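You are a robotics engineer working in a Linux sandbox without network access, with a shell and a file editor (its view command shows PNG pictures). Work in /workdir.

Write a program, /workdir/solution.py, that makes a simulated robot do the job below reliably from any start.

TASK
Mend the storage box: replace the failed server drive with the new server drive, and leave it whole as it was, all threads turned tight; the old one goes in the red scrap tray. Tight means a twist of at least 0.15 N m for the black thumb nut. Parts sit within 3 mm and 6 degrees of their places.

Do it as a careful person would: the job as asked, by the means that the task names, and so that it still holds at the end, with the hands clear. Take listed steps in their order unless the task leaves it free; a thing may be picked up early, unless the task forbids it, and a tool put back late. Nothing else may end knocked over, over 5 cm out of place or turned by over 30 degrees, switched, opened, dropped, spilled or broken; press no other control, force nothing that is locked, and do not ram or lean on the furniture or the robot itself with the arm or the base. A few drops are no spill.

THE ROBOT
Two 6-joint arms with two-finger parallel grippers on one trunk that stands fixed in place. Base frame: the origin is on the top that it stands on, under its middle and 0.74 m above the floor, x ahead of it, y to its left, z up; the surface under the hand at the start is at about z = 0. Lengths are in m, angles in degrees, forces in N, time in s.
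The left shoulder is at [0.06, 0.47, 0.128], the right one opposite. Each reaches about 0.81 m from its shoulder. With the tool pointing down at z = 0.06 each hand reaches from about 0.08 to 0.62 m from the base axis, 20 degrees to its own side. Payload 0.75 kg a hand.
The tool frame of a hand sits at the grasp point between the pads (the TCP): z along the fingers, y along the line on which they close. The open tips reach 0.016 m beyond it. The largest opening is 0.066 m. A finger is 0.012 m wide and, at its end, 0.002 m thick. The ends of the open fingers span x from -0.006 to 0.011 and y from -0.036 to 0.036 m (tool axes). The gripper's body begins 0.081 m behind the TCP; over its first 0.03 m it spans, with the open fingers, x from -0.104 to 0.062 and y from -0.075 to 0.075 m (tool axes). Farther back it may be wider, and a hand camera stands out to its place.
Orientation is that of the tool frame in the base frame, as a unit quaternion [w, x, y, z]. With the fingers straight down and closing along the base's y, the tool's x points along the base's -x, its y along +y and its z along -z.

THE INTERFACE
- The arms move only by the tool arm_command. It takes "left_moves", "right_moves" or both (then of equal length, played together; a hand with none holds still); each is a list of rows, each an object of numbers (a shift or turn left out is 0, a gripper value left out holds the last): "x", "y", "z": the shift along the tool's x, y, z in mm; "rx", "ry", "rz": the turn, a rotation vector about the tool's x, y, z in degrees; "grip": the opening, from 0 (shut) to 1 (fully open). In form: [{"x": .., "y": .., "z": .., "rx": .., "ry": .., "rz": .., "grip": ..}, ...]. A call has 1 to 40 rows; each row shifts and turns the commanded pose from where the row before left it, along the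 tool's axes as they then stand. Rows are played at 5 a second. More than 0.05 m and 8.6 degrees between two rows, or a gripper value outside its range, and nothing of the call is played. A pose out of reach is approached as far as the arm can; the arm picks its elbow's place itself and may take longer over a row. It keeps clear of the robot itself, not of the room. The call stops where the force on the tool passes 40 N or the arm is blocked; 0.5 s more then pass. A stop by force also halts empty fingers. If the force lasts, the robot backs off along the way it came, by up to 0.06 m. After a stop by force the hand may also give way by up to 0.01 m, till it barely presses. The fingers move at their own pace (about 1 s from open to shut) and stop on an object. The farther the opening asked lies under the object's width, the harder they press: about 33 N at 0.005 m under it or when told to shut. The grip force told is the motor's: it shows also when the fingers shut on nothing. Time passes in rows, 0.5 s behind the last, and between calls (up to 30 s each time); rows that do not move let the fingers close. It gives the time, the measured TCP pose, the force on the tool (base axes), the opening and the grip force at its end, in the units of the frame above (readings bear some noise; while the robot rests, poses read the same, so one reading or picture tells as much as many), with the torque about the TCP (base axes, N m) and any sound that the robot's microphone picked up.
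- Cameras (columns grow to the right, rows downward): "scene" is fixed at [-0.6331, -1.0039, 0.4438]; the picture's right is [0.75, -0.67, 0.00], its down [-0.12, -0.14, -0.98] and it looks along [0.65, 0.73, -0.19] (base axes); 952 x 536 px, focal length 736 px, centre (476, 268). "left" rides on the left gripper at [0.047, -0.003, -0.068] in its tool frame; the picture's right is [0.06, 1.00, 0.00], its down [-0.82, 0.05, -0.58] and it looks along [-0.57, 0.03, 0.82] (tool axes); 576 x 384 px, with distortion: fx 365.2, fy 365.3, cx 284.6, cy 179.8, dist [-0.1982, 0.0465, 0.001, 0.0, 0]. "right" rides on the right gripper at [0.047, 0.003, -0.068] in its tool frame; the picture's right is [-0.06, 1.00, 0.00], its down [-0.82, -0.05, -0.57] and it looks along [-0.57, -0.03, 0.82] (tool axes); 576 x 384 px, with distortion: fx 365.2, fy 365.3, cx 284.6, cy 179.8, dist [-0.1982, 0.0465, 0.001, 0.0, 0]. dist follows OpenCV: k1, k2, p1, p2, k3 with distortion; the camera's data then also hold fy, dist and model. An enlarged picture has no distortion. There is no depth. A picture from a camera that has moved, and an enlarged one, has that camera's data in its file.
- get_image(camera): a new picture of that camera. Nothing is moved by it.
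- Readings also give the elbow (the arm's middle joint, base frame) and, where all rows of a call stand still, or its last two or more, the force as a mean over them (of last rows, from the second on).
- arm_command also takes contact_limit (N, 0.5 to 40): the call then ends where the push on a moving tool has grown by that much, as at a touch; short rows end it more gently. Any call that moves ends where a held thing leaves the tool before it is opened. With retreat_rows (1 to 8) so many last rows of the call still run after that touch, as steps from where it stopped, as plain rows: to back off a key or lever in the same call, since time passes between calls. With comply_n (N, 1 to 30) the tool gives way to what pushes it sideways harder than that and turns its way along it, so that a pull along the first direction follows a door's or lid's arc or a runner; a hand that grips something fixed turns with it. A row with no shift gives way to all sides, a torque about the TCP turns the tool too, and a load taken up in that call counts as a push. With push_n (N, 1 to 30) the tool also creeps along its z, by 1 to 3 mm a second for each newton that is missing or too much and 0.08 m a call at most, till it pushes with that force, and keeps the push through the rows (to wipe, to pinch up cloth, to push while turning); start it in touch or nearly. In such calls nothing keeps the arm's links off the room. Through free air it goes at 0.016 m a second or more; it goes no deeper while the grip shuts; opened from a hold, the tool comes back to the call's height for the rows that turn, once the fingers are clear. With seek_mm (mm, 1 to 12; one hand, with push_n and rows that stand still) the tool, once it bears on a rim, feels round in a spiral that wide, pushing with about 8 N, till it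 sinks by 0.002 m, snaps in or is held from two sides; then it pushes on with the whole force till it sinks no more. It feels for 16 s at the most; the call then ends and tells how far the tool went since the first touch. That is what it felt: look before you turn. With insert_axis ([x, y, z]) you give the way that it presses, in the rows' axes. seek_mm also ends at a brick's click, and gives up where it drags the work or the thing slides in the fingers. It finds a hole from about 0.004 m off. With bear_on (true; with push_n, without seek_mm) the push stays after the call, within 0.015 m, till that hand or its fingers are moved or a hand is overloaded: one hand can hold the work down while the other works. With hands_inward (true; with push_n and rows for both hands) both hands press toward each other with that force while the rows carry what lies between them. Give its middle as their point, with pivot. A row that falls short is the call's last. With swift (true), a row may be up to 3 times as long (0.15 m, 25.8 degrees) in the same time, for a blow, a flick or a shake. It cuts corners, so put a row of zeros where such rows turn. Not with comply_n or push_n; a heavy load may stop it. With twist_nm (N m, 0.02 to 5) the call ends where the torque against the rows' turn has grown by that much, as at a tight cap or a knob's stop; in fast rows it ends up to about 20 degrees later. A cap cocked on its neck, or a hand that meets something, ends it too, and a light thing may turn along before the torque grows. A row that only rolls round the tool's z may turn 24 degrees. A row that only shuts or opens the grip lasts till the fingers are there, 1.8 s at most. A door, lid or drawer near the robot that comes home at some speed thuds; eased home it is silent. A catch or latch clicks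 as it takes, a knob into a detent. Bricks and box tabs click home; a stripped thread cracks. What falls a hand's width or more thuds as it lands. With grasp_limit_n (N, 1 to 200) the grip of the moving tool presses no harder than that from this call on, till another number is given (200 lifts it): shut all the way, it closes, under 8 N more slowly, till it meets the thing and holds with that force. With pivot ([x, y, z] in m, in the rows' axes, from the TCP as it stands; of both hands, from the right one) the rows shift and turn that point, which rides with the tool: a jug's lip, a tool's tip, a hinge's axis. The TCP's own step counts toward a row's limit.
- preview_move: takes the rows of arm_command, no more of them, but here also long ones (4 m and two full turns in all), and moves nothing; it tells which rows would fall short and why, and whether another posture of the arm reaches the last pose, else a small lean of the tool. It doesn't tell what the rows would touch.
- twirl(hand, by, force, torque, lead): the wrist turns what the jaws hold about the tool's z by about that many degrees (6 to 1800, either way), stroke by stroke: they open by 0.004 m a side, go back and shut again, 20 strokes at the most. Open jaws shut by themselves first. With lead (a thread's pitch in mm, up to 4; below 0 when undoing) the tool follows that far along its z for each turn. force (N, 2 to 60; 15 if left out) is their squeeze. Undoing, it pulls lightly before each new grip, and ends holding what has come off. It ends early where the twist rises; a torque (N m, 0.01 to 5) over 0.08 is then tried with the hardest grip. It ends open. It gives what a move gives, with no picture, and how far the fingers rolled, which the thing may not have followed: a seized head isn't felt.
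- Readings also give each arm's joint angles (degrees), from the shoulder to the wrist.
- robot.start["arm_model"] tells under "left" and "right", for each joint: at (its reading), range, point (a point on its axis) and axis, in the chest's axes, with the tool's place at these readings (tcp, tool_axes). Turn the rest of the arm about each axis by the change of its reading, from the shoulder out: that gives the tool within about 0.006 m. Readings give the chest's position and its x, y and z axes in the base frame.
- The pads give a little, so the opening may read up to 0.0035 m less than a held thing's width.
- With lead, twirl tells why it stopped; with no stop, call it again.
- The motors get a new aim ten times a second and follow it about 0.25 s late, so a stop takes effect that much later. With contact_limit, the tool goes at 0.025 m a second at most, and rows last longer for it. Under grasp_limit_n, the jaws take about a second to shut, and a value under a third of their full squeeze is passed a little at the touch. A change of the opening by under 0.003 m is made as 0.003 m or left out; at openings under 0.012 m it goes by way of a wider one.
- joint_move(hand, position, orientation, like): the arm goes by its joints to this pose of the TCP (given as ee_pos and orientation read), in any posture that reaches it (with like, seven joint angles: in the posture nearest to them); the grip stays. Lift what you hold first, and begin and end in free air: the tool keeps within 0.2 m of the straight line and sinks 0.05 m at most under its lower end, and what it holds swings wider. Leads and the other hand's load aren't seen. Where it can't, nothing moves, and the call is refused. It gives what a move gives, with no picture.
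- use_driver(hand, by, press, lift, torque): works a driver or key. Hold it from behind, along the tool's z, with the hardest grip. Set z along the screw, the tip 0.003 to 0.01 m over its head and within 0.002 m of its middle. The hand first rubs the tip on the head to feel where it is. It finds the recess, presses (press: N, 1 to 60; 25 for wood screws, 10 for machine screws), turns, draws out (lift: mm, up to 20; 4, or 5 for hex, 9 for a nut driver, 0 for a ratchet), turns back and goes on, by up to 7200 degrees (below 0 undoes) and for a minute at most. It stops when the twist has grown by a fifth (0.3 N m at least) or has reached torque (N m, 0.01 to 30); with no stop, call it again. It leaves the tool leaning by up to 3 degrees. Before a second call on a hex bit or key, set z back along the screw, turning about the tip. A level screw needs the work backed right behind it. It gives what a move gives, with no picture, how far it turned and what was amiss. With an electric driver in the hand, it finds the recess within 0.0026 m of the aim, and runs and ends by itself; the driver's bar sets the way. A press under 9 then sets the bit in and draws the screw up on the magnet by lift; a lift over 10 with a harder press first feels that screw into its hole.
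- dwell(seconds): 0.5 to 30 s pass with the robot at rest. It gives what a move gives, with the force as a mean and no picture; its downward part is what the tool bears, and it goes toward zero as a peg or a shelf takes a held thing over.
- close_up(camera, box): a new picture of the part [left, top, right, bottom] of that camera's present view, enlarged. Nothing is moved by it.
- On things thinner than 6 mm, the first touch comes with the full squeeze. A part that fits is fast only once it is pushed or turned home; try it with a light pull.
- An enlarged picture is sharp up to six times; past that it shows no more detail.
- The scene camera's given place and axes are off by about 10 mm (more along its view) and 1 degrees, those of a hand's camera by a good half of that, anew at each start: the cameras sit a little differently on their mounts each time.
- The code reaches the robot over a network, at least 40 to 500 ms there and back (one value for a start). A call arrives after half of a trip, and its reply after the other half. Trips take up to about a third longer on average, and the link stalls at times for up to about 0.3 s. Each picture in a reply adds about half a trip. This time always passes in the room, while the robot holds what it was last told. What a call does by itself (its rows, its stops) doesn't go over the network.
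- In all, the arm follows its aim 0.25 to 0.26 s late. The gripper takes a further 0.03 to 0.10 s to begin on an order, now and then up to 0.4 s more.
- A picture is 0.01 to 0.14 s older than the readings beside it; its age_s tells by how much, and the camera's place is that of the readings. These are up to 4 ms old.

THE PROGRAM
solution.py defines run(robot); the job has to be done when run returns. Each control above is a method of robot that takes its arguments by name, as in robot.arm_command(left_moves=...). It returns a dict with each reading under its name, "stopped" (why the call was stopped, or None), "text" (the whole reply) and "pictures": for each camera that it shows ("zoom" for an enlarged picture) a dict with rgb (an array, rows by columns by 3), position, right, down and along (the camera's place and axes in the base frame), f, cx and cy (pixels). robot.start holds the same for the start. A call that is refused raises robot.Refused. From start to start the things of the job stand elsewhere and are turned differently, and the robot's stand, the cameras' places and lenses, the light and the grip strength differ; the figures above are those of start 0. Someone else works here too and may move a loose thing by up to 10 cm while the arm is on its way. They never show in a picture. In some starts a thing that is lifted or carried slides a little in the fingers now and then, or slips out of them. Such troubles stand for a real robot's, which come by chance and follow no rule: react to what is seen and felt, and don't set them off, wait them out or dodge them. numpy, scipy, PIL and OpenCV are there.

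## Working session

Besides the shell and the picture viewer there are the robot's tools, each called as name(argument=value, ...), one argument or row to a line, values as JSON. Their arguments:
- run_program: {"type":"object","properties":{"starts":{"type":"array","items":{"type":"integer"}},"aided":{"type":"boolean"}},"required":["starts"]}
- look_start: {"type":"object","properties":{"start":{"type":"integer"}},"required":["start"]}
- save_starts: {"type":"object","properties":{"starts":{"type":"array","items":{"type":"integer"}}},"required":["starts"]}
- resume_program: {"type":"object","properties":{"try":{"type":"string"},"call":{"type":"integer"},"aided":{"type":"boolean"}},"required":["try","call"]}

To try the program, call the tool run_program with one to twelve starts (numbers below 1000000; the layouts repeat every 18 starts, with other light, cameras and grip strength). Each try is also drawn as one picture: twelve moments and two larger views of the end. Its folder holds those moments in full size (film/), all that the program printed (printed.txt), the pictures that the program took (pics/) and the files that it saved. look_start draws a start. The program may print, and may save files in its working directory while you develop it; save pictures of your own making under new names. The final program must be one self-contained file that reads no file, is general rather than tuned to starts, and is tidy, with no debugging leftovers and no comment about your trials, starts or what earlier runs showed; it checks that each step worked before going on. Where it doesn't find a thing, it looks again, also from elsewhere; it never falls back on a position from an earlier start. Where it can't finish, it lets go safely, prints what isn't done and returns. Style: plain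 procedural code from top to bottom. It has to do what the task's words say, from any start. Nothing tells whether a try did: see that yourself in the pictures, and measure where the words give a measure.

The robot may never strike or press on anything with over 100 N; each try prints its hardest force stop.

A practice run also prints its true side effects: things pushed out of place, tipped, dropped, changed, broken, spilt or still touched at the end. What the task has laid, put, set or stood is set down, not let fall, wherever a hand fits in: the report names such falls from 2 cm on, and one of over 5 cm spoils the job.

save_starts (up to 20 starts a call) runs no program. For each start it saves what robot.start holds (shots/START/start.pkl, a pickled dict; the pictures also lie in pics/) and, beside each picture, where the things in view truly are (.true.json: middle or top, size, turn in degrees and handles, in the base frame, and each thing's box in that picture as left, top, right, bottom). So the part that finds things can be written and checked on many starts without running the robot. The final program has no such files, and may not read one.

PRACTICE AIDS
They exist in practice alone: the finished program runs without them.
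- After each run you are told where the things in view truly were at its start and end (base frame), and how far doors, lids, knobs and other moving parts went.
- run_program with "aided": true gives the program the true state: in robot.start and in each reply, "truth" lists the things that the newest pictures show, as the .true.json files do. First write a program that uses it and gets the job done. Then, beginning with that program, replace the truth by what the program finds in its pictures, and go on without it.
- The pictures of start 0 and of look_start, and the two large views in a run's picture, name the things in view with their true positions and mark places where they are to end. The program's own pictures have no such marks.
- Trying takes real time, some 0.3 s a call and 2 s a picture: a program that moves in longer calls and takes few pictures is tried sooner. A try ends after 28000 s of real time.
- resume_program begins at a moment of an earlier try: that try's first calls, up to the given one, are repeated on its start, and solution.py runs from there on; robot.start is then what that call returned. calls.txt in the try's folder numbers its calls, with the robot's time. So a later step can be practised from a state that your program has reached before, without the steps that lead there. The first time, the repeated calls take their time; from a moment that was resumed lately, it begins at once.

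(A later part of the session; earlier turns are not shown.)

```bash
cd /workdir/dev; sed -n 290,545p p8_skills.py
```

```text
        return locate(name)
    hand, _ = fetch(name, tuple)
    lay_aside(hand, name)


def put_on(name):
    """Thread the clamp bar, the fan bridge or the hood onto the rods and let it down to its seat."""
    hand, _ = fetch(name, lambda: [seat_of(name)])
    tips, holes = ON_RODS[name], [[s * ROD, 0, 0.155 - S["seat"][name][2, 3] - ON_RODS[name]] for s in BOTH]

    def over(height):
        return carrying(name, seat_of(name, height))

    def sunk():
        return 0.155 - apply(inv(where("chassis")) @ where(name), holes)[:, 2].max()

    travel(hand, over(GRIP[name]["lift"]))
    lookers = watch(hand, name, 1)
    check_hold(name, lookers)
    settle(hand, lambda: over(GRIP[name]["lift"]), [2, 2, 5, 1, 1, 0.7], tries=4)
    for attempt in range(6):
        line(hand, over(tips + 0.005), 6, free=False)
        check_hold(name, lookers)
        settle(hand, lambda: over(tips + 0.003), [0.8, 0.8, 1.5, 0.6, 0.4, 0.3], tries=6)
        feel_about(hand, over(tips), 2.5 + 0.3 * attempt, 0.002 + 0.0004 * attempt)
        line(hand, over(tips - 0.003), 2, free=False)
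        check_hold(name, lookers)
        if sunk() > 0.0015:
            break
    else:
        line(hand, over(GRIP[name]["lift"]), 6, free=False)
        park(OTHER[hand])
        raise Trouble("the %s doesn't go onto the rods" % name)
    line(hand, over(-0.001), 3, free=False, contact_limit=12)
    let_go(hand, name, "chassis")
    confirm_seat(name, lookers)


def looks_seated(name, pics):
    """Measure a part and the box, each by itself, and tell whether the part lies on its seat."""
    hand_to(name, None, [1, 1, 2, 1, 1, 0.5])
    loosen("chassis", [1, 1, 0, 0, 0, 0.4])
    seen = [(see(pic, "chassis"), see(pic, name, 0.6))[1] for pic in pics]
    hand_to(name, "chassis", FIXED)
    trace('seat', off_seat(name))
    return any(seen) and (np.abs(off_seat(name)) < [6, 6, 3, 2, 1.5, 3]).all()


def confirm_seat(name, lookers):
    """Check that a part has come all the way down, where rods or guides centre it; from then on it counts as seated."""
    pics = [picture(looker) for looker in lookers]
    further = (looks_seated(name, look_at(hand, name, pics)) for hand in nearer_hands("chassis"))
    if not looks_seated(name, pics) and not any(further):
        raise Trouble("the %s isn't in its place" % name)
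    absorb("chassis", name, ORIGIN, S["seat"][name], np.diag([1, 1, 1, 1, 1, 4.0]))
    put(name, S["seat"][name], SEATED, "chassis")


def grip_nut(hand, name, turn):
    """Turn the open fingers back round a nut, till the wrist stands at turn, centre them on it and shut them."""
    def grasp():
        return upright(hand, apply(where(name), [0, 0, GRIP[name]["height"]]), turn)

    set_grip(hand, 0.036)
    roll(hand, S[hand]["q"][5] * SIDE[hand] - readings_for(hand, grasp())[5] * SIDE[hand])
    glance(hand, name, 0.5)
    settle(hand, grasp, [0.8, 0.8, 1, 0.6, 0.6, 6], tries=5)
    close_on(hand, name)


def turn_nut(hand, name, turn, pause=0):
    torque = roll(hand, turn, pause)
    part = S["parts"][name]
    part["pose"] = raised(part["pose"], -PITCH * turn / 360)
    part["pose"][2, 3] = np.clip(part["pose"][2, 3], 0.151, 0.156)
    return torque


def comes_off(hand):
    """Pull lightly at a nut, again and again; one that its thread still holds is left as it was."""
    start, q = where(hand), S[hand]["q"]
    for force in (2, 2, 3, 3, 3):
        rise = gap(where(hand), start)[2] / 1000
        play(hand, [readings_for(hand, raised(start, rise + 0.0015)) + leaning_on(hand, [0, 0, force])], free=False)
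        trace('pull', force, gap(where(hand), start)[:3], S["reply"][hand + "_contact_force"])
        if gap(where(hand), start)[2] > 3.5:
            return True
    play(hand, [q], free=False)
    return False


def reach_for_nut(name, turn):
    """Bring a hand round a nut that is on its rod; gives that hand."""
    choice = choose_grasp(name, where(name))
    locate(name, choice and choice[0])
    choice = choose_grasp(name, where(name))
    if not choice:
        raise Trouble("the %s is out of reach" % name)
    grasp = upright(choice[0], apply(where(name), [0, 0, GRIP[name]["height"]]), turn)
    reach_for(choice[0], name, inv(where(name)) @ grasp)
    return choice[0]


def unscrew(name):
    """Undo a thumb nut and lay it on the table."""
    if S["parts"][name]["owner"] != "chassis":
        return locate(name)
    hand = reach_for_nut(name, -STROKE / 2)
    for _ in range(16):
        grip_nut(hand, name, -STROKE / 2)
        turn_nut(hand, name, -STROKE)
        if S["parts"][name]["pose"][2, 3] > 0.1545 and holding(hand, name) and comes_off(hand):
            break
    else:
        raise Trouble("the %s doesn't come off" % name)
    put(name, inv(raised(downward(ORIGIN, 0), GRIP[name]["height"])), [1, 0.3, 1, 0.5, 0.5, 0], hand)
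    line(hand, raised(where(hand), GRIP[name]["lift"]), 5)
    lay_aside(hand, name)


def start_nut(name):
    """Set a thumb nut on its rod and turn it till the thread holds it; gives the hand that is still on it."""
    hand, _ = fetch(name, lambda: [seat_of(name) @ flat(0, 0, yaw) for yaw in range(0, 360, 60)])

    def over(height):
        T = upright(hand, seat_of(name, 0.006 + height)[:3, 3], STROKE / 2)
        return frame(-T[:3, :3] @ (inv(where(hand)) @ where(name))[:3, 3]) @ T

    travel(hand, over(0.02))
    for attempt in range(5):
        check_hold(name, [hand])
        held = inv(where(hand)) @ where(name)
        if np.linalg.norm(held[:2, 3]) > 0.003 or held[2, 2] > -np.cos(np.radians(5)):
            raise Trouble("the %s sits askew in the fingers" % name)
        line(hand, over(0.004), 5)
        settle(hand, lambda: over(0.003), [0.6, 0.6, 1.5, 0.6, 0.6, 6], tries=6)
        line(hand, over(0), free=False)
        play(hand, [readings_for(hand, over(-0.0005)) + leaning_on(hand, [0, 0, -3])], free=False)
        trace('nut down', off_seat(name), S["reply"][hand + "_contact_force"])
        if attempt:
            feel_about(hand, over(-0.0005), 3, 0.001 + 0.0005 * attempt)
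        roll(hand, STROKE)
        if not comes_off(hand):
            put(name, raised(S["seat"][name], 0.0045), SEATED, "chassis")
            return hand
        line(hand, raised(where(hand), 0.012), 5)
        swing(hand, [over(0.015)])
    raise Trouble("the %s doesn't take the thread" % name)


def screw_on(name):
    """Put a thumb nut on its rod and turn it till the twist has risen enough over that of the free thread."""
    hand = reach_for_nut(name, STROKE / 2) if S["parts"][name]["owner"] == "chassis" else start_nut(name)
    running, enough, rises = S["running"].setdefault((hand, name), []), TIGHT, [0, 0]
    for _ in range(16):
        grip_nut(hand, name, STROKE / 2)
        turned, peak = 0, 0
        while turned < STROKE:
            step = 10 if max(rises[-4:]) > 0.07 else 100 if S["parts"][name]["pose"][2, 3] > 0.1522 else 30
            step = min(step, STROKE - turned)
            twist, turned = turn_nut(hand, name, step, 2), turned + step
            running += [min(twist, 0.15)] * (len(running) < 12)
            rises.append(twist - np.median(running))
            peak = max(peak, rises[-1])
            trace('twist %s %d %d %.2f %.2f w %.4f' % (name, _, turned, twist, rises[-1], S[hand]["width"]))
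            if sorted(rises)[-3] > enough:  # single readings are noisy
                set_grip(hand, GRIP[name]["opening"])
                line(hand, raised(where(hand), 0.04), 8)
                return confirm_seat(name, [hand])
            if S[hand]["width"] < 0.0207 or peak > max(0.15, rises[-1] + 0.12):  # the fingers slide: grip anew
                enough = max(enough - 0.015, 0.18)
                break
    raise Trouble("the %s doesn't get tight" % name)


def find_failed_drive():
    """Tell the bay of the drive with the red stripe, and which way the drives' labels face."""
    pics, stripe = [], [[0, y, 0.1] for y in np.linspace(-0.025, 0.025, 9)]
    for hand in nearer_hands("chassis") * 3:
        for pic in look_at(hand, "chassis", pics, 20 * bool(pics)):
            see(pic, "chassis")
            pics.append(dict(pic, eye=inv(where(hand + " camera"))))
        red = [count_colour(pics, apply(where(bay), stripe), "red")[1].sum() for bay in BAYS]
        label = dark_share(BAYS[0], -1, pics) - dark_share(BAYS[-1], 1, pics)
        trace('red', red, 'label', label)
        if sorted(red)[-1] > 6 + 2 * sorted(red)[-2] and abs(label) > 0.25:
            break
    else:
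        raise Trouble("the failed drive can't be told from the others")
    for bay in BAYS:
        S["seat"][bay] = SEAT[bay] @ flat(0, 0, 180 * (label < 0))
        put(bay, S["seat"][bay], SEATED, "chassis")
    bay = BAYS[int(np.argmax(red))]
    del S["parts"][bay]
    S["seat"]["old drive"] = S["seat"]["new drive"] = S["seat"][bay]
    put("old drive", S["seat"][bay], SEATED, "chassis")


def tray_spots():
    return [where("tray") @ flat(x, y, yaw, 0.004)
            for x, y in ((0, 0), (-0.02, -0.035), (-0.02, 0.035), (0.02, -0.035), (0.02, 0.035)) for yaw in range(0, 360, 45)]


def scrap_old_drive():
    """Pull the failed drive and stand it in the tray."""
    locate("tray")
    hand, spot = fetch("old drive", tray_spots)
    spot = inv(where("tray")) @ spot
    travel(hand, carrying("old drive", where("tray") @ raised(spot, 0.05)))
    if not see(picture(hand), "tray", 0.6):
        raise Trouble("the tray isn't where it was")
    set_down(hand, "old drive", where("tray") @ spot)


def fit_new_drive():
    """Slide the new drive into the empty bay and press it home."""
    name = "new drive"
    hand, _ = fetch(name, lambda: [seat_of(name)])

    def over(height):
        return carrying(name, seat_of(name, height))

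    travel(hand, over(GRIP[name]["lift"]))
    lookers = watch(hand, name, 0)
    heights = [GRIP[name]["lift"], 0.065]
    for attempt in range(5):
        for height in heights:
            line(hand, over(height), 8, free=False)
            check_hold(name, lookers)
            settle(hand, lambda: over(height), [1, 1, 4, 0.7, 0.7, 1], [0, 0, 0.1], tries=5)
        S["heard"] = ""
        line(hand, over(0.002), 5, free=False, contact_limit=12)
        if off_seat(name)[2] > 6:
            feel_about(hand, over(off_seat(name)[2] / 1000), 4, 0.003 + 0.0007 * attempt)
            line(hand, over(0.002), 5, free=False, contact_limit=12 + 2 * attempt)
        if off_seat(name)[2] < 6:
            break
        heights = [off_seat(name)[2] / 1000 + 0.006]
    else:
        line(hand, over(GRIP[name]["lift"]), 6, free=False)
        raise Trouble("the new drive doesn't go into its bay")
    for force in (12, 18, 24, 30, 35, 40, 45):
        stopped = bear(hand, readings_for(hand, over(0)), -force)
        trace('push', force, off_seat(name), S["reply"][hand + "_contact_force"], S["heard"])
        if S["heard"] or stopped:
            break
    snapped = bool(S["heard"])
    bear(hand, readings_for(hand, over(0)), 0)
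    let_go(hand, name, "chassis")
    confirm_seat(name, lookers)
    if not snapped:
        raise Trouble("the new drive hasn't snapped home")
```

```bash
cd /workdir/dev; cat devaid.py core.py snap.sh build.py; cat t_lost.py
```

```text
np.set_printoptions(precision=1,suppress=True,linewidth=200)
import traceback
DEV=dict(n=0,calls=0,truth={},base='',time=0,depth=0,live=False)
def trace(*a):
    if DEV['live']:
        with open('trace.txt','a') as f: print(' '*DEV['depth']+'',*a,file=f)
    else: print(*a)
class Spy:
    def __init__(s,r): s.r=r; s.start=r.start; s.Refused=r.Refused; note_truth(r.start); DEV['live']=True
    def __getattr__(s,k):
        f=getattr(s.r,k)
        def g(**kw):
            r=f(**kw); DEV['calls']+=1; note_truth(r)
            if 'time' in r:
                DEV['time']=r['time']
                extra=r['text'].split('chest axes')[1].split('\n',1)[1:]
                if r.get('stopped'): trace('[%d STOPPED] %s'%(DEV['calls'],r['stopped']))
                if extra and 'mean' not in extra[0][:40] and 'head pan' not in extra[0][:40] or extra and 'heard' in extra[0]: trace('[%d %s] %s'%(DEV['calls'],k,extra[0].replace('\n',' | ')[:330]))
            return r
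        return g
def note_truth(r):
    if r.get('truth'): DEV['truth']=r['truth']
HEAVY=('robot','reply','heights')
def state(full=False):
    st={k:v for k,v in S.items() if k not in(('robot','reply') if full else HEAVY)}
    for h in SIDE:
        if h in st and not full: st[h]={k:v for k,v in st[h].items() if k!='lens'}
        elif h in st and 'lens' in st[h]: st[h]=dict(st[h],lens={k:v for k,v in st[h]['lens'].items() if k not in('channels','colours','fits')})
    return copy.deepcopy(st)
def checkpoint(tag):
    take_reply(S['robot'].dwell(seconds=0.5))
    pickle.dump((state(True),dict(DEV)),open('ck_%d.pkl'%DEV['calls'],'wb')); trace('CHECKPOINT',tag,'call',DEV['calls'],'time',DEV['time'])
def restore(robot,run,call):
    st,dv=pickle.load(open('/workdir/runs/%s/ck_%d.pkl'%(run,call),'rb')); S.clear(); S.update(st); DEV.update(dv); DEV['n']=0; DEV['calls']=call; DEV['depth']=0
    if robot is not None: S['robot']=Spy(robot); take_reply(robot.start)
    else: DEV['live']=False
_picture=picture
def picture(hand,box=None):
    pic=_picture(hand,box); DEV['n']+=1; pic['n']=DEV['n']
    p={k:v for k,v in pic.items() if k not in('rgb','hidden','colours','channels')}; p['png']=cv2.imencode('.png',pic['rgb'])[1]
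    pickle.dump((p,state(),DEV['truth']),open('pic%03d.pkl'%DEV['n'],'wb')); return pic
def loadpic(run,n,keep_state=False):
    p,st,tr=pickle.load(open('/workdir/runs/%s/pic%03d.pkl'%(run,n),'rb')); p['rgb']=cv2.imdecode(p.pop('png'),1)
    if not keep_state: S.clear(); S.update(st); DEV['truth']=tr
    p['hidden']=finger_mask(p,inv(where(p['hand']+' camera'))@where(p['hand']),st[p['hand']]['width']); return p
_match=match
def match(*a):
    DEV['last']=f=_match(*a); return f
_measure=measure
def measure(pic,name,edges_at,centre,least,each=0):
    T=inv(where(pic['hand']+' camera'))@where(name); r=_measure(pic,name,edges_at,centre,least,each); f=DEV['last']
    if f is None: trace('pic',pic.get('n'),name,'no edges')
    else:
        trace('pic',pic.get('n'),pic['hand'][0],name,'%.2f n%d e%.2f'%(f['score'],f['count'],f['each way']),offset(T,f['pose'],centre),'' if r else 'REJECTED')
        pic.setdefault('fits',{})[name]=f
        if DEV['live']: cv2.imwrite('fit%03d.jpg'%pic['n'],overlay(pic)[:,:,::-1])
    return r
def overlay(pic,sc=1,g=1):
    im=cv2.resize((255*(pic['rgb']/255.)**g).astype(np.uint8),None,fx=sc,fy=sc,interpolation=cv2.INTER_CUBIC)
    for f in pic.get('fits',{}).values():
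        for u,ok in zip(f['pixels'],f['good']):
            cv2.circle(im,tuple(int(a) for a in np.round(((u+.5)*sc-.5)*4)),3,(0,255,0) if ok else (255,0,255),-1,cv2.LINE_AA,2)
    return im
def truth(name):
    return [t for t in DEV['truth'] if name in t['name'] and 'centre' in t]
def spread(name):
    k=S['block'][name]; return np.sqrt(S['P'][k,k])
def brief(a):
    if isinstance(a,np.ndarray) and a.shape==(4,4): return '(%.0f %.0f %.0f y%.0f t%.0f)'%(*a[:3,3]*1000,heading(a),np.degrees(np.arccos(min(1,abs(a[2,2])))))
    if isinstance(a,(str,bool,int,np.bool_)) or a is None: return str(a)
    if isinstance(a,float): return '%.4g'%a
    if isinstance(a,tuple) and len(a)<4: return ' '.join(map(brief,a))
    if isinstance(a,np.ndarray) and a.size<7: return str(a)
    return '.'
def logged(name,after=None):
    f=globals()[name]
    def g(*a,**k):
        if not DEV['live']: return f(*a,**k)
        if not after: trace('>',name,*map(brief,a),'#%d'%DEV['calls'])
        DEV['depth']+=1
        try: r=f(*a,**k)
        finally: DEV['depth']-=1
        if after: trace('=',name,*[brief(x) for x in a[:2]],'->',brief(r),after(*a),'#%d'%DEV['calls'])
        return r
    globals()[name]=g
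def feel(h): return 'F%s w%.1f'%(np.array(S['reply'][h+'_contact_force']),S[h]['width']*1000)
for _n in 'locate pick unplug hold_down set_down fetch watch reach_for let_go confirm_seat identify survey free_hands start_nut'.split(): logged(_n)
logged('travel',lambda h,T,*a:str(gap(where(h),T)[:3])+' '+feel(h))
logged('line',lambda h,T,*a:str(gap(where(h),T)[:3])+' '+feel(h))
logged('settle',lambda h,G,*a:str(gap(where(h),G())))
logged('feel_about',lambda h,T,*a:str(gap(where(h),T))+' '+feel(h))
logged('comes_off',lambda h:feel(h))
logged('close_on',lambda h,n:feel(h))
logged('choose_grasp',lambda *a:'')
logged('free_spot',lambda *a:'')
logged('check_hold',lambda n,*a:'off seat '+str(off_seat(n)) if n in S['seat'] else '')
def save_ck(): pickle.dump((state(True),dict(DEV)),open('ck_%d.pkl'%DEV['calls'],'wb'))
def wrap_step(k,title,step):
    def g(*args):
        trace('==== STEP',k,title,'#%d t%.0f'%(DEV['calls'],DEV['time'])); DEV['step']=k
        try: step(*args)
        except (Trouble,S['robot'].Refused) as e:
            print('step',k,'#%d'%DEV['calls'],end=' '); trace('TROUBLE',e); compare('trouble'); save_ck(); raise
        if title: compare('step'); save_ck(); trace('CHECKPOINT call',DEV['calls'])
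    return g
STEPS=[(t,wrap_step(k,t,f),*a) for k,(t,f,*a) in enumerate(STEPS)]
job=run
def run_steps(first=0,last=99):
    for title,step,*args in STEPS[first:last]:
        if not attempt(step,*args): return print('gave up',title)

TRUE={'chassis':('chassis',.0785),'hood':('hood',.056),'bridge':('bridge',.009),'bar':('clamp bar',.007),'tray':('tray',.0175),'old drive':('failed',.05),'new drive':('new server',.05),'left nut':('thumb',.0075),'right nut':('thumb',.0075)}
def compare(tag):
    r=S['robot'].get_image(camera='scene'); cv2.imwrite('scene%04d_%s.jpg'%(DEV['calls'],tag),r['pictures']['scene']['rgb'][:,:,::-1]); out=[]
    for n,(key,z) in TRUE.items():
        if n in S['parts'] and truth(key):
            c=apply(where(n),[0,0,z]); t=min(truth(key),key=lambda t:np.linalg.norm(t['centre']-c)); d=(c-t['centre'])*1000
            out.append('%s%s%s'%(n,np.round(d).astype(int),' TILT%d'%t['tilt'] if t['tilt']>3 else '')+(' at %s'%t['centre'] if np.abs(d).max()>14 else ''))
    trace('TRUTH',tag,' '.join(out))
def nuts_true(tag):
    S['robot'].get_image(camera='scene')
    print(tag,[(t['name'][-8:],t['centre'],t.get('turn'),t.get('yaw'),t['tilt']) for t in truth('thumb')+truth('hood')])
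def exp_nuts(robot):
    begin(Spy(robot)); run_steps(0,2); nuts_true('start'); print(truth('thumb')[0])
    for n in NUTS: attempt(screw_on,n); nuts_true('tightened original '+n)
    for n in NUTS: attempt(unscrew,n)
    for n in NUTS[::-1]: attempt(screw_on,n); nuts_true('refitted '+n)
    for n in NUTS:
        h=reach_for_nut(n,0); grip_nut(h,n,0); r=[]
        for k in range(14): r.append(round(float(turn_nut(h,n,-10,2)),2))
        print('undo',n,r); set_grip(h,0.04); line(h,raised(where(h),0.04),8); nuts_true('undone')
    free_hands()

# ---- injected drops (practice only): DEV['drop'] = rows of carrying left before the fingers let go
_command=command
def command(hand,rows,free=True,**o):
    if riders(hand) and DEV.get('drop') is not None and len(rows)>2 and DEV.get('dropname',riders(hand)[0]) in riders(hand):
        k=DEV['drop']; DEV['drop']-=len(rows)-2
        if DEV['drop']<0:
            DEV['drop']=None; rows=[dict(r) for r in rows[:k+3]]; rows[k]['grip']=min(1,(S[hand]['width']+0.012)/0.066)
            take_reply(S['robot'].arm_command(**{hand+'_moves':rows+[{'x':0}]*2})); n=riders(hand)[0]
            trace('INJECTED DROP',n,brief(where(n))); DEV['dropped']=brief(where(n)); rows=[{'grip':0}]; free=True; o={}
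    return _command(hand,rows,free,**o)
def true_of(name):
    S['robot'].get_image(camera='scene'); c=truth(TRUE[name][0])
    for h in SIDE:
        S['robot'].get_image(camera=h); c=c+truth(TRUE[name][0])
    return min(c,key=lambda t:np.linalg.norm(np.array(t['centre'])[:2]-where(name)[:2,3])) if c else None
def exp_drops(robot):
    import random; begin(Spy(robot)); run_steps(0,2); rnd=random.Random(int(1e4*abs(robot.start['left_ee_pos'][0]))); cases=[]
    for k,name,rows in ((2,'left nut',45),(3,'right nut',45),(4,'hood',60),(5,None,0),(6,'bridge',50),(7,'bar',50),(8,None,0),(9,'old drive',55),(10,'new drive',50)):
        if not name: run_steps(k,k+1); continue
        DEV['drop']=rnd.randrange(12,rows); DEV['dropname']=name; DEV['dropped']=None
        try: STEPS[k][1](*STEPS[k][2:])
        except (Trouble,robot.Refused) as e: print(e,end='; ')
        if not DEV['dropped']: print(name,'not dropped'); free_hands(); continue
        free_hands(); first=DEV['n']+1; survey(); t=true_of(name); print('from',DEV['dropped'],'->',t and (t['centre'],t['tilt']),'pics',first)
        cases.append((name,first,t)); pickle.dump(cases,open('cases.pkl','wb')); DEV['drop']=None
        if t is None: continue
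        if np.linalg.norm(np.array(t['centre'])[:2]-where('chassis')[:2,3])<0.13 and t['centre'][2]>0.07: return
        S['heights']=stamp(S['heights'],[box(-500*max(t['size']),500*max(t['size']),-500*max(t['size']),500*max(t['size']),0,2000*t['centre'][2],'dark')],flat(*t['centre'][:2],0))
        put(name,flat(9,9,0),FIXED)

def clings(hand,name):
    loosen(name,[3,8,0.3,0.3,0.3,2]); before=where(name); f=see(picture(hand),name,0.6)
    return (offset(before,where(name))[1] if f else 99), (inv(where(hand))@where(name))[1,3]*1000
def exp_stick(robot):
    begin(Spy(robot)); run_steps(0,4); name='hood'; hand,_=fetch(name,tuple); spot=free_spot(hand,name); res={}
    travel(hand,carrying(name,raised(spot,0.04)))
    for k in range(45):
        h=GRIP[name]['height']; w=S[hand]['width']
        roll(hand,60); roll(hand,-60)
        line(hand, carrying(name, raised(spot, 0.008)), 8)
        line(hand, carrying(name, raised(spot, -0.0015)), 3, free=False, contact_limit=12)
        hand_to(name,None,[0.7,0.7,1,.5,.5,.5]); set_grip(hand,0.045); d,y=clings(hand,name)
        res.setdefault(h,[]).append('%.1f:%.0f'%(w*1000,d))
        if abs(d)>5:
            print('stuck',h,k,'%.1f %.1f'%(d,y),end=' | ')
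            for rem in ('press','regrip','tilt','press2'):
                T=where(hand)
                if rem=='press': line(hand,raised(T,-0.003),2,free=False,contact_limit=10); bear(hand,S[hand]['q'],-8); line(hand,T,2,free=False)
                if rem=='press2': bear(hand,S[hand]['q'],-20); line(hand,T,2,free=False)
                if rem=='regrip': set_grip(hand,0.02); set_grip(hand,0.045)
                if rem=='tilt': line(hand,T@frame(R=rot([0,15,0])),free=False); line(hand,T,free=False)
                set_grip(hand,0.06); d,y=clings(hand,name); set_grip(hand,0.045); print(rem,'%.1f %.1f'%(d,y),end=' | ')
                if abs(d)<3: break
            print()
        put(name, flat(*where(name)[:2, 3], heading(where(name)), 0), [1.5, 1.5, 0.5, 0.2, 0.2, 1])
        hold=inv(where(name))@where(hand); GRIP[name]['height']=h=(0.103,0.103,0.109,0.115)[(k+1)%4]
        T=min((where(name)@H for H,_ in holds(name)),key=lambda T:np.linalg.norm(gap(T,where(hand))[3:]))
        line(hand,T,8); settle(hand,lambda:T,[1,1,1,.7,.7,1],tries=3); close_on(hand,name); hand_to(name,hand,[.4]*6); line(hand,raised(where(hand),0.04),5)
    for h in res: print(h,' '.join(res[h]))
def restore_pic(robot,run,call,n,calls):
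    restore(robot,run,call); st=pickle.load(open('/workdir/runs/%s/pic%03d.pkl'%(run,n),'rb'))[1]
    for h in SIDE: st[h]['lens']=S[h]['lens']
    S.update(st); DEV['calls']=calls; take_reply(robot.start)
def exp_unstick(robot,run,ck,n,calls,hand,rems):
    restore_pic(robot,run,ck,n,calls); name='hood'; picture(hand); print(true_of(name))
    T=raised(where(hand),-0.046)
    for rem in rems:
        line(hand,T,6,free=False); print('down',gap(where(hand),T),feel(hand),end=' '); t=true_of(name); print(t['centre'],t['tilt'])
        if rem[0]=='p': bear(hand,readings_for(hand,T),-int(rem[1:])); print(gap(where(hand),T),feel(hand)); line(hand,T,2,free=False)
        if rem[0]=='d': line(hand,raised(T,-int(rem[1:])/1000),2,free=False); print(gap(where(hand),T),feel(hand)); line(hand,T,2,free=False)
        if rem[0] in 'xy':
            D=raised(T,-0.008); line(hand,D,3,free=False); d=np.eye(3)['xy'.index(rem[0])]*int(rem[1:])/1000
            line(hand,D@frame(d),3,free=False); print(feel(hand),end=' '); line(hand,D@frame(-d),3,free=False); print(feel(hand)); line(hand,D,3,free=False)
        if rem[0]=='z':
            D=raised(T,-0.008); line(hand,D,3,free=False); roll(hand,int(rem[1:])); roll(hand,-int(rem[1:]))
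        if rem=='regrip': set_grip(hand,0.0); print(feel(hand)); set_grip(hand,0.045)
        if rem=='tilt': line(hand,T@frame(R=rot([0,15,0])),free=False); line(hand,T,free=False)
        line(hand,raised(T,0.03),6); picture(hand); t=true_of(name); print(rem,t['centre'],t['tilt'])
def exp_unstick2(robot):
    restore_pic(robot,'045_start57',257,68,278); let_go('left','hood'); print(true_of('hood')); see(picture('left'),'hood',0.6)
# development loader: all pN files in one namespace, plus logging and checkpoints
import glob as _g, pickle, os, sys, time, copy
for _f in sorted(_g.glob('/workdir/dev/p[0-9]_*.py')): exec(compile(open(_f).read(),_f,'exec'))
exec(compile(open('/workdir/dev/devaid.py').read(),'devaid.py','exec'))
#!/bin/bash
# freezes the dev code and points solution.py at it; $1 = extra python line(s) put into run()
D=/workdir/snaps/$(date +%d%H%M%S); mkdir -p $D; cp /workdir/dev/p[0-9]_*.py /workdir/dev/devaid.py $D/
sed "s#/workdir/dev/#$D/#g" /workdir/dev/core.py > $D/core.py
cat > /workdir/solution.py <<EOT
import sys; sys.path.insert(0,'$D')
from core import *
import core
def run(robot):
    ${1:-job(Spy(robot))}
EOT
echo $D
import glob,re,sys
s=''.join(open(f).read() for f in sorted(glob.glob('/workdir/dev/p[0-9]_*.py')))
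s=''.join(l for l in s.splitlines(True) if not re.match(r'\s*trace\(',l))
s=re.sub(r'\n{4,}','\n\n\n',s)
open(sys.argv[1] if len(sys.argv)>1 else '/workdir/solution.py','w').write(s); print(len(s.splitlines()),'lines')
# offline test of the fallen-part finder on saved surveys: t_lost.py [name filter] 
import sys,glob,time
from core import *
def load_case(run,first,count=24):
    pics=[loadpic(run,n) for n in range(first,first+count)]
    cks=sorted(glob.glob('/workdir/runs/%s/ck_*.pkl'%run),key=lambda f:int(f.split('_')[-1][:-4]))
    S['heights']=pickle.load(open(cks[1],'rb'))[0]['heights']
    return pics
if __name__=='__main__':
  import core; core.trace=lambda *a: a[0]=='likeliest' and print(*a)
  for f in sorted(glob.glob('/workdir/runs/044*/cases.pkl')):
    run=f.split('/')[-2]; before=[]
    for n,first,t in pickle.load(open(f,'rb')):
        if len(sys.argv)<2 or any(a in run+n for a in sys.argv[1:]):
            pics=load_case(run,first)
            for b in before: S['heights']=stamp(S['heights'],[box(-600*max(b['size']),600*max(b['size']),-600*max(b['size']),600*max(b['size']),0,2000*b['centre'][2],'dark')],flat(*b['centre'][:2],0))
            S['reply']=None; take_reply=None; t0=time.time(); [(note_joints(p['hand'],p['q']),see(p,'chassis',0.7)) for p in pics]; [(note_joints(p['hand'],p['q']),p.update(eye=inv(where(p['hand']+' camera')))) for p in pics]; views=[evidence(p,n) for p in pics]; t1=time.time(); T=likeliest_pose(n,views)
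            print(run[-2:],n,'err',(apply(T,centre_of(n))-t['centre'])*1000,'tilt %.0f/%d yaw %.0f/%d'%(np.degrees(np.arccos(T[2,2])),t['tilt'],heading(T),t['yaw']),'%.0fs %.0fs'%(t1-t0,time.time()-t1),flush=True)
        before.append(t)
```

```bash
cd /workdir; cat dev/ed.py dev/t_crop.py dev/sh.py | head -70; ls runs | tail -40 | tr '\n' ' '; grep -n "CHECKPOINT\|STEP" runs/045_start81/trace.txt | head -40; df -h /workdir | tail -1
```

```text
def sub(p,a,b):
    p='/workdir/dev/'+p; s=open(p).read(); assert s.count(a)==1,(p,a,s.count(a)); open(p,'w').write(s.replace(a,b))
def cut(p,a,b,new):
    p='/workdir/dev/'+p; s=open(p).read(); assert s.count(a)==1,(p,a,s.count(a)); i=s.index(a); j=s.index(b,i) if b else len(s); open(p,'w').write(s[:i]+new+s[j:])
# t_crop.py name half gamma cols run:n ...  crops round the believed (or true, with T prefix) place of a part
import sys
from core import *
from viz import mosaic
name,half,g,cols=sys.argv[1],float(sys.argv[2]),float(sys.argv[3]),int(sys.argv[4]); ims=[]; L=[]
for a in sys.argv[5:]:
    run,n,*at=a.split(':'); p=loadpic(run,int(n)); c=apply(where(name),lattice(MODEL[name],1).mean(0)) if not at else np.array(eval(at[0]))
    Q=apply(p['eye'],c); u=project(p,Q); h=int(p['f']*half/Q[2])
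    im=cv2.getRectSubPix(p['rgb'],(2*h,2*h),tuple(map(float,u))); im=cv2.resize(im,(300,300),interpolation=cv2.INTER_CUBIC)
    ims.append((255*(im/255.)**g).astype(np.uint8)); L.append(run[-2:]+':'+n)
mosaic(ims,cols,sc=1,labels=L)
# usage: sh.py run n1,n2,... [cols] [scale] [gamma]   (fit overlays if n has an f suffix)
import sys
from core import *
from viz import mosaic
run=sys.argv[1]; L=sys.argv[2].split(','); cols=int(sys.argv[3]) if len(sys.argv)>3 else 3; sc=float(sys.argv[4]) if len(sys.argv)>4 else 1; g=float(sys.argv[5]) if len(sys.argv)>5 else 1
ims=[]
for n in L:
    if n.endswith('f'): im=cv2.imread('/workdir/runs/%s/fit%03d.jpg'%(run,int(n[:-1])))[:,:,::-1]
    elif n.endswith('m'): im=cv2.imread(sorted(__import__('glob').glob('/workdir/runs/%s/film/*'%run))[int(n[:-1])])[:,:,::-1]; im=cv2.resize(im,(576,int(576*im.shape[0]/im.shape[1])))
    else: im=loadpic(run,int(n))['rgb']
    ims.append((255*(im/255.)**g).astype(np.uint8))
mosaic(ims,cols,sc=sc,labels=L)
041_start55 042_start54 042_start55 043_start57 043_start58 043_start59 043_start60 043_start61 043_start62 043_start63 043_start64 043_start65 043_start66 043_start67 043_start68 044_start72 044_start73 044_start76 044_start78 044_start79 044_start80 045_start17 045_start57 045_start59 045_start66 045_start67 045_start8 045_start81 045_start82 045_start83 045_start84 045_start85 045_start86 046_start57 046_start68 047_start57 048_start57 049_start57 050_start57 051_start57 1: ==== STEP 0 getting ready #0 t0
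9: CHECKPOINT call 13
10: ==== STEP 1 finding the things #13 t16
76: CHECKPOINT call 77
77: ==== STEP 2 undoing the left nut #77 t182
158: CHECKPOINT call 170
159: ==== STEP 3 undoing the right nut #170 t332
243: CHECKPOINT call 262
244: ==== STEP 4 taking off the hood #262 t482
285: CHECKPOINT call 292
286: ==== STEP 5  #292 t536
287: ==== STEP 6 taking off the fan bridge #292 t536
339: CHECKPOINT call 324
340: ==== STEP 7 taking off the clamp bar #324 t620
383: CHECKPOINT call 349
384: ==== STEP 8 finding the failed drive #349 t676
390: CHECKPOINT call 354
391: ==== STEP 9 scrapping the failed drive #354 t690
442: CHECKPOINT call 386
443: ==== STEP 10 fitting the new drive #386 t761
501: CHECKPOINT call 416
502: ==== STEP 11 putting on the clamp bar #416 t814
567: CHECKPOINT call 460
568: ==== STEP 12 putting on the fan bridge #460 t906
630: CHECKPOINT call 496
631: ==== STEP 13 putting on the hood #496 t981
693: CHECKPOINT call 534
694: ==== STEP 14 tightening the left nut #534 t1059
826: CHECKPOINT call 671
827: ==== STEP 15 tightening the right nut #671 t1263
933: CHECKPOINT call 768
934: ==== STEP 16 drawing back the hands #768 t1418
937: CHECKPOINT call 771
/dev/vda        252G   13G   69G  16% /
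```

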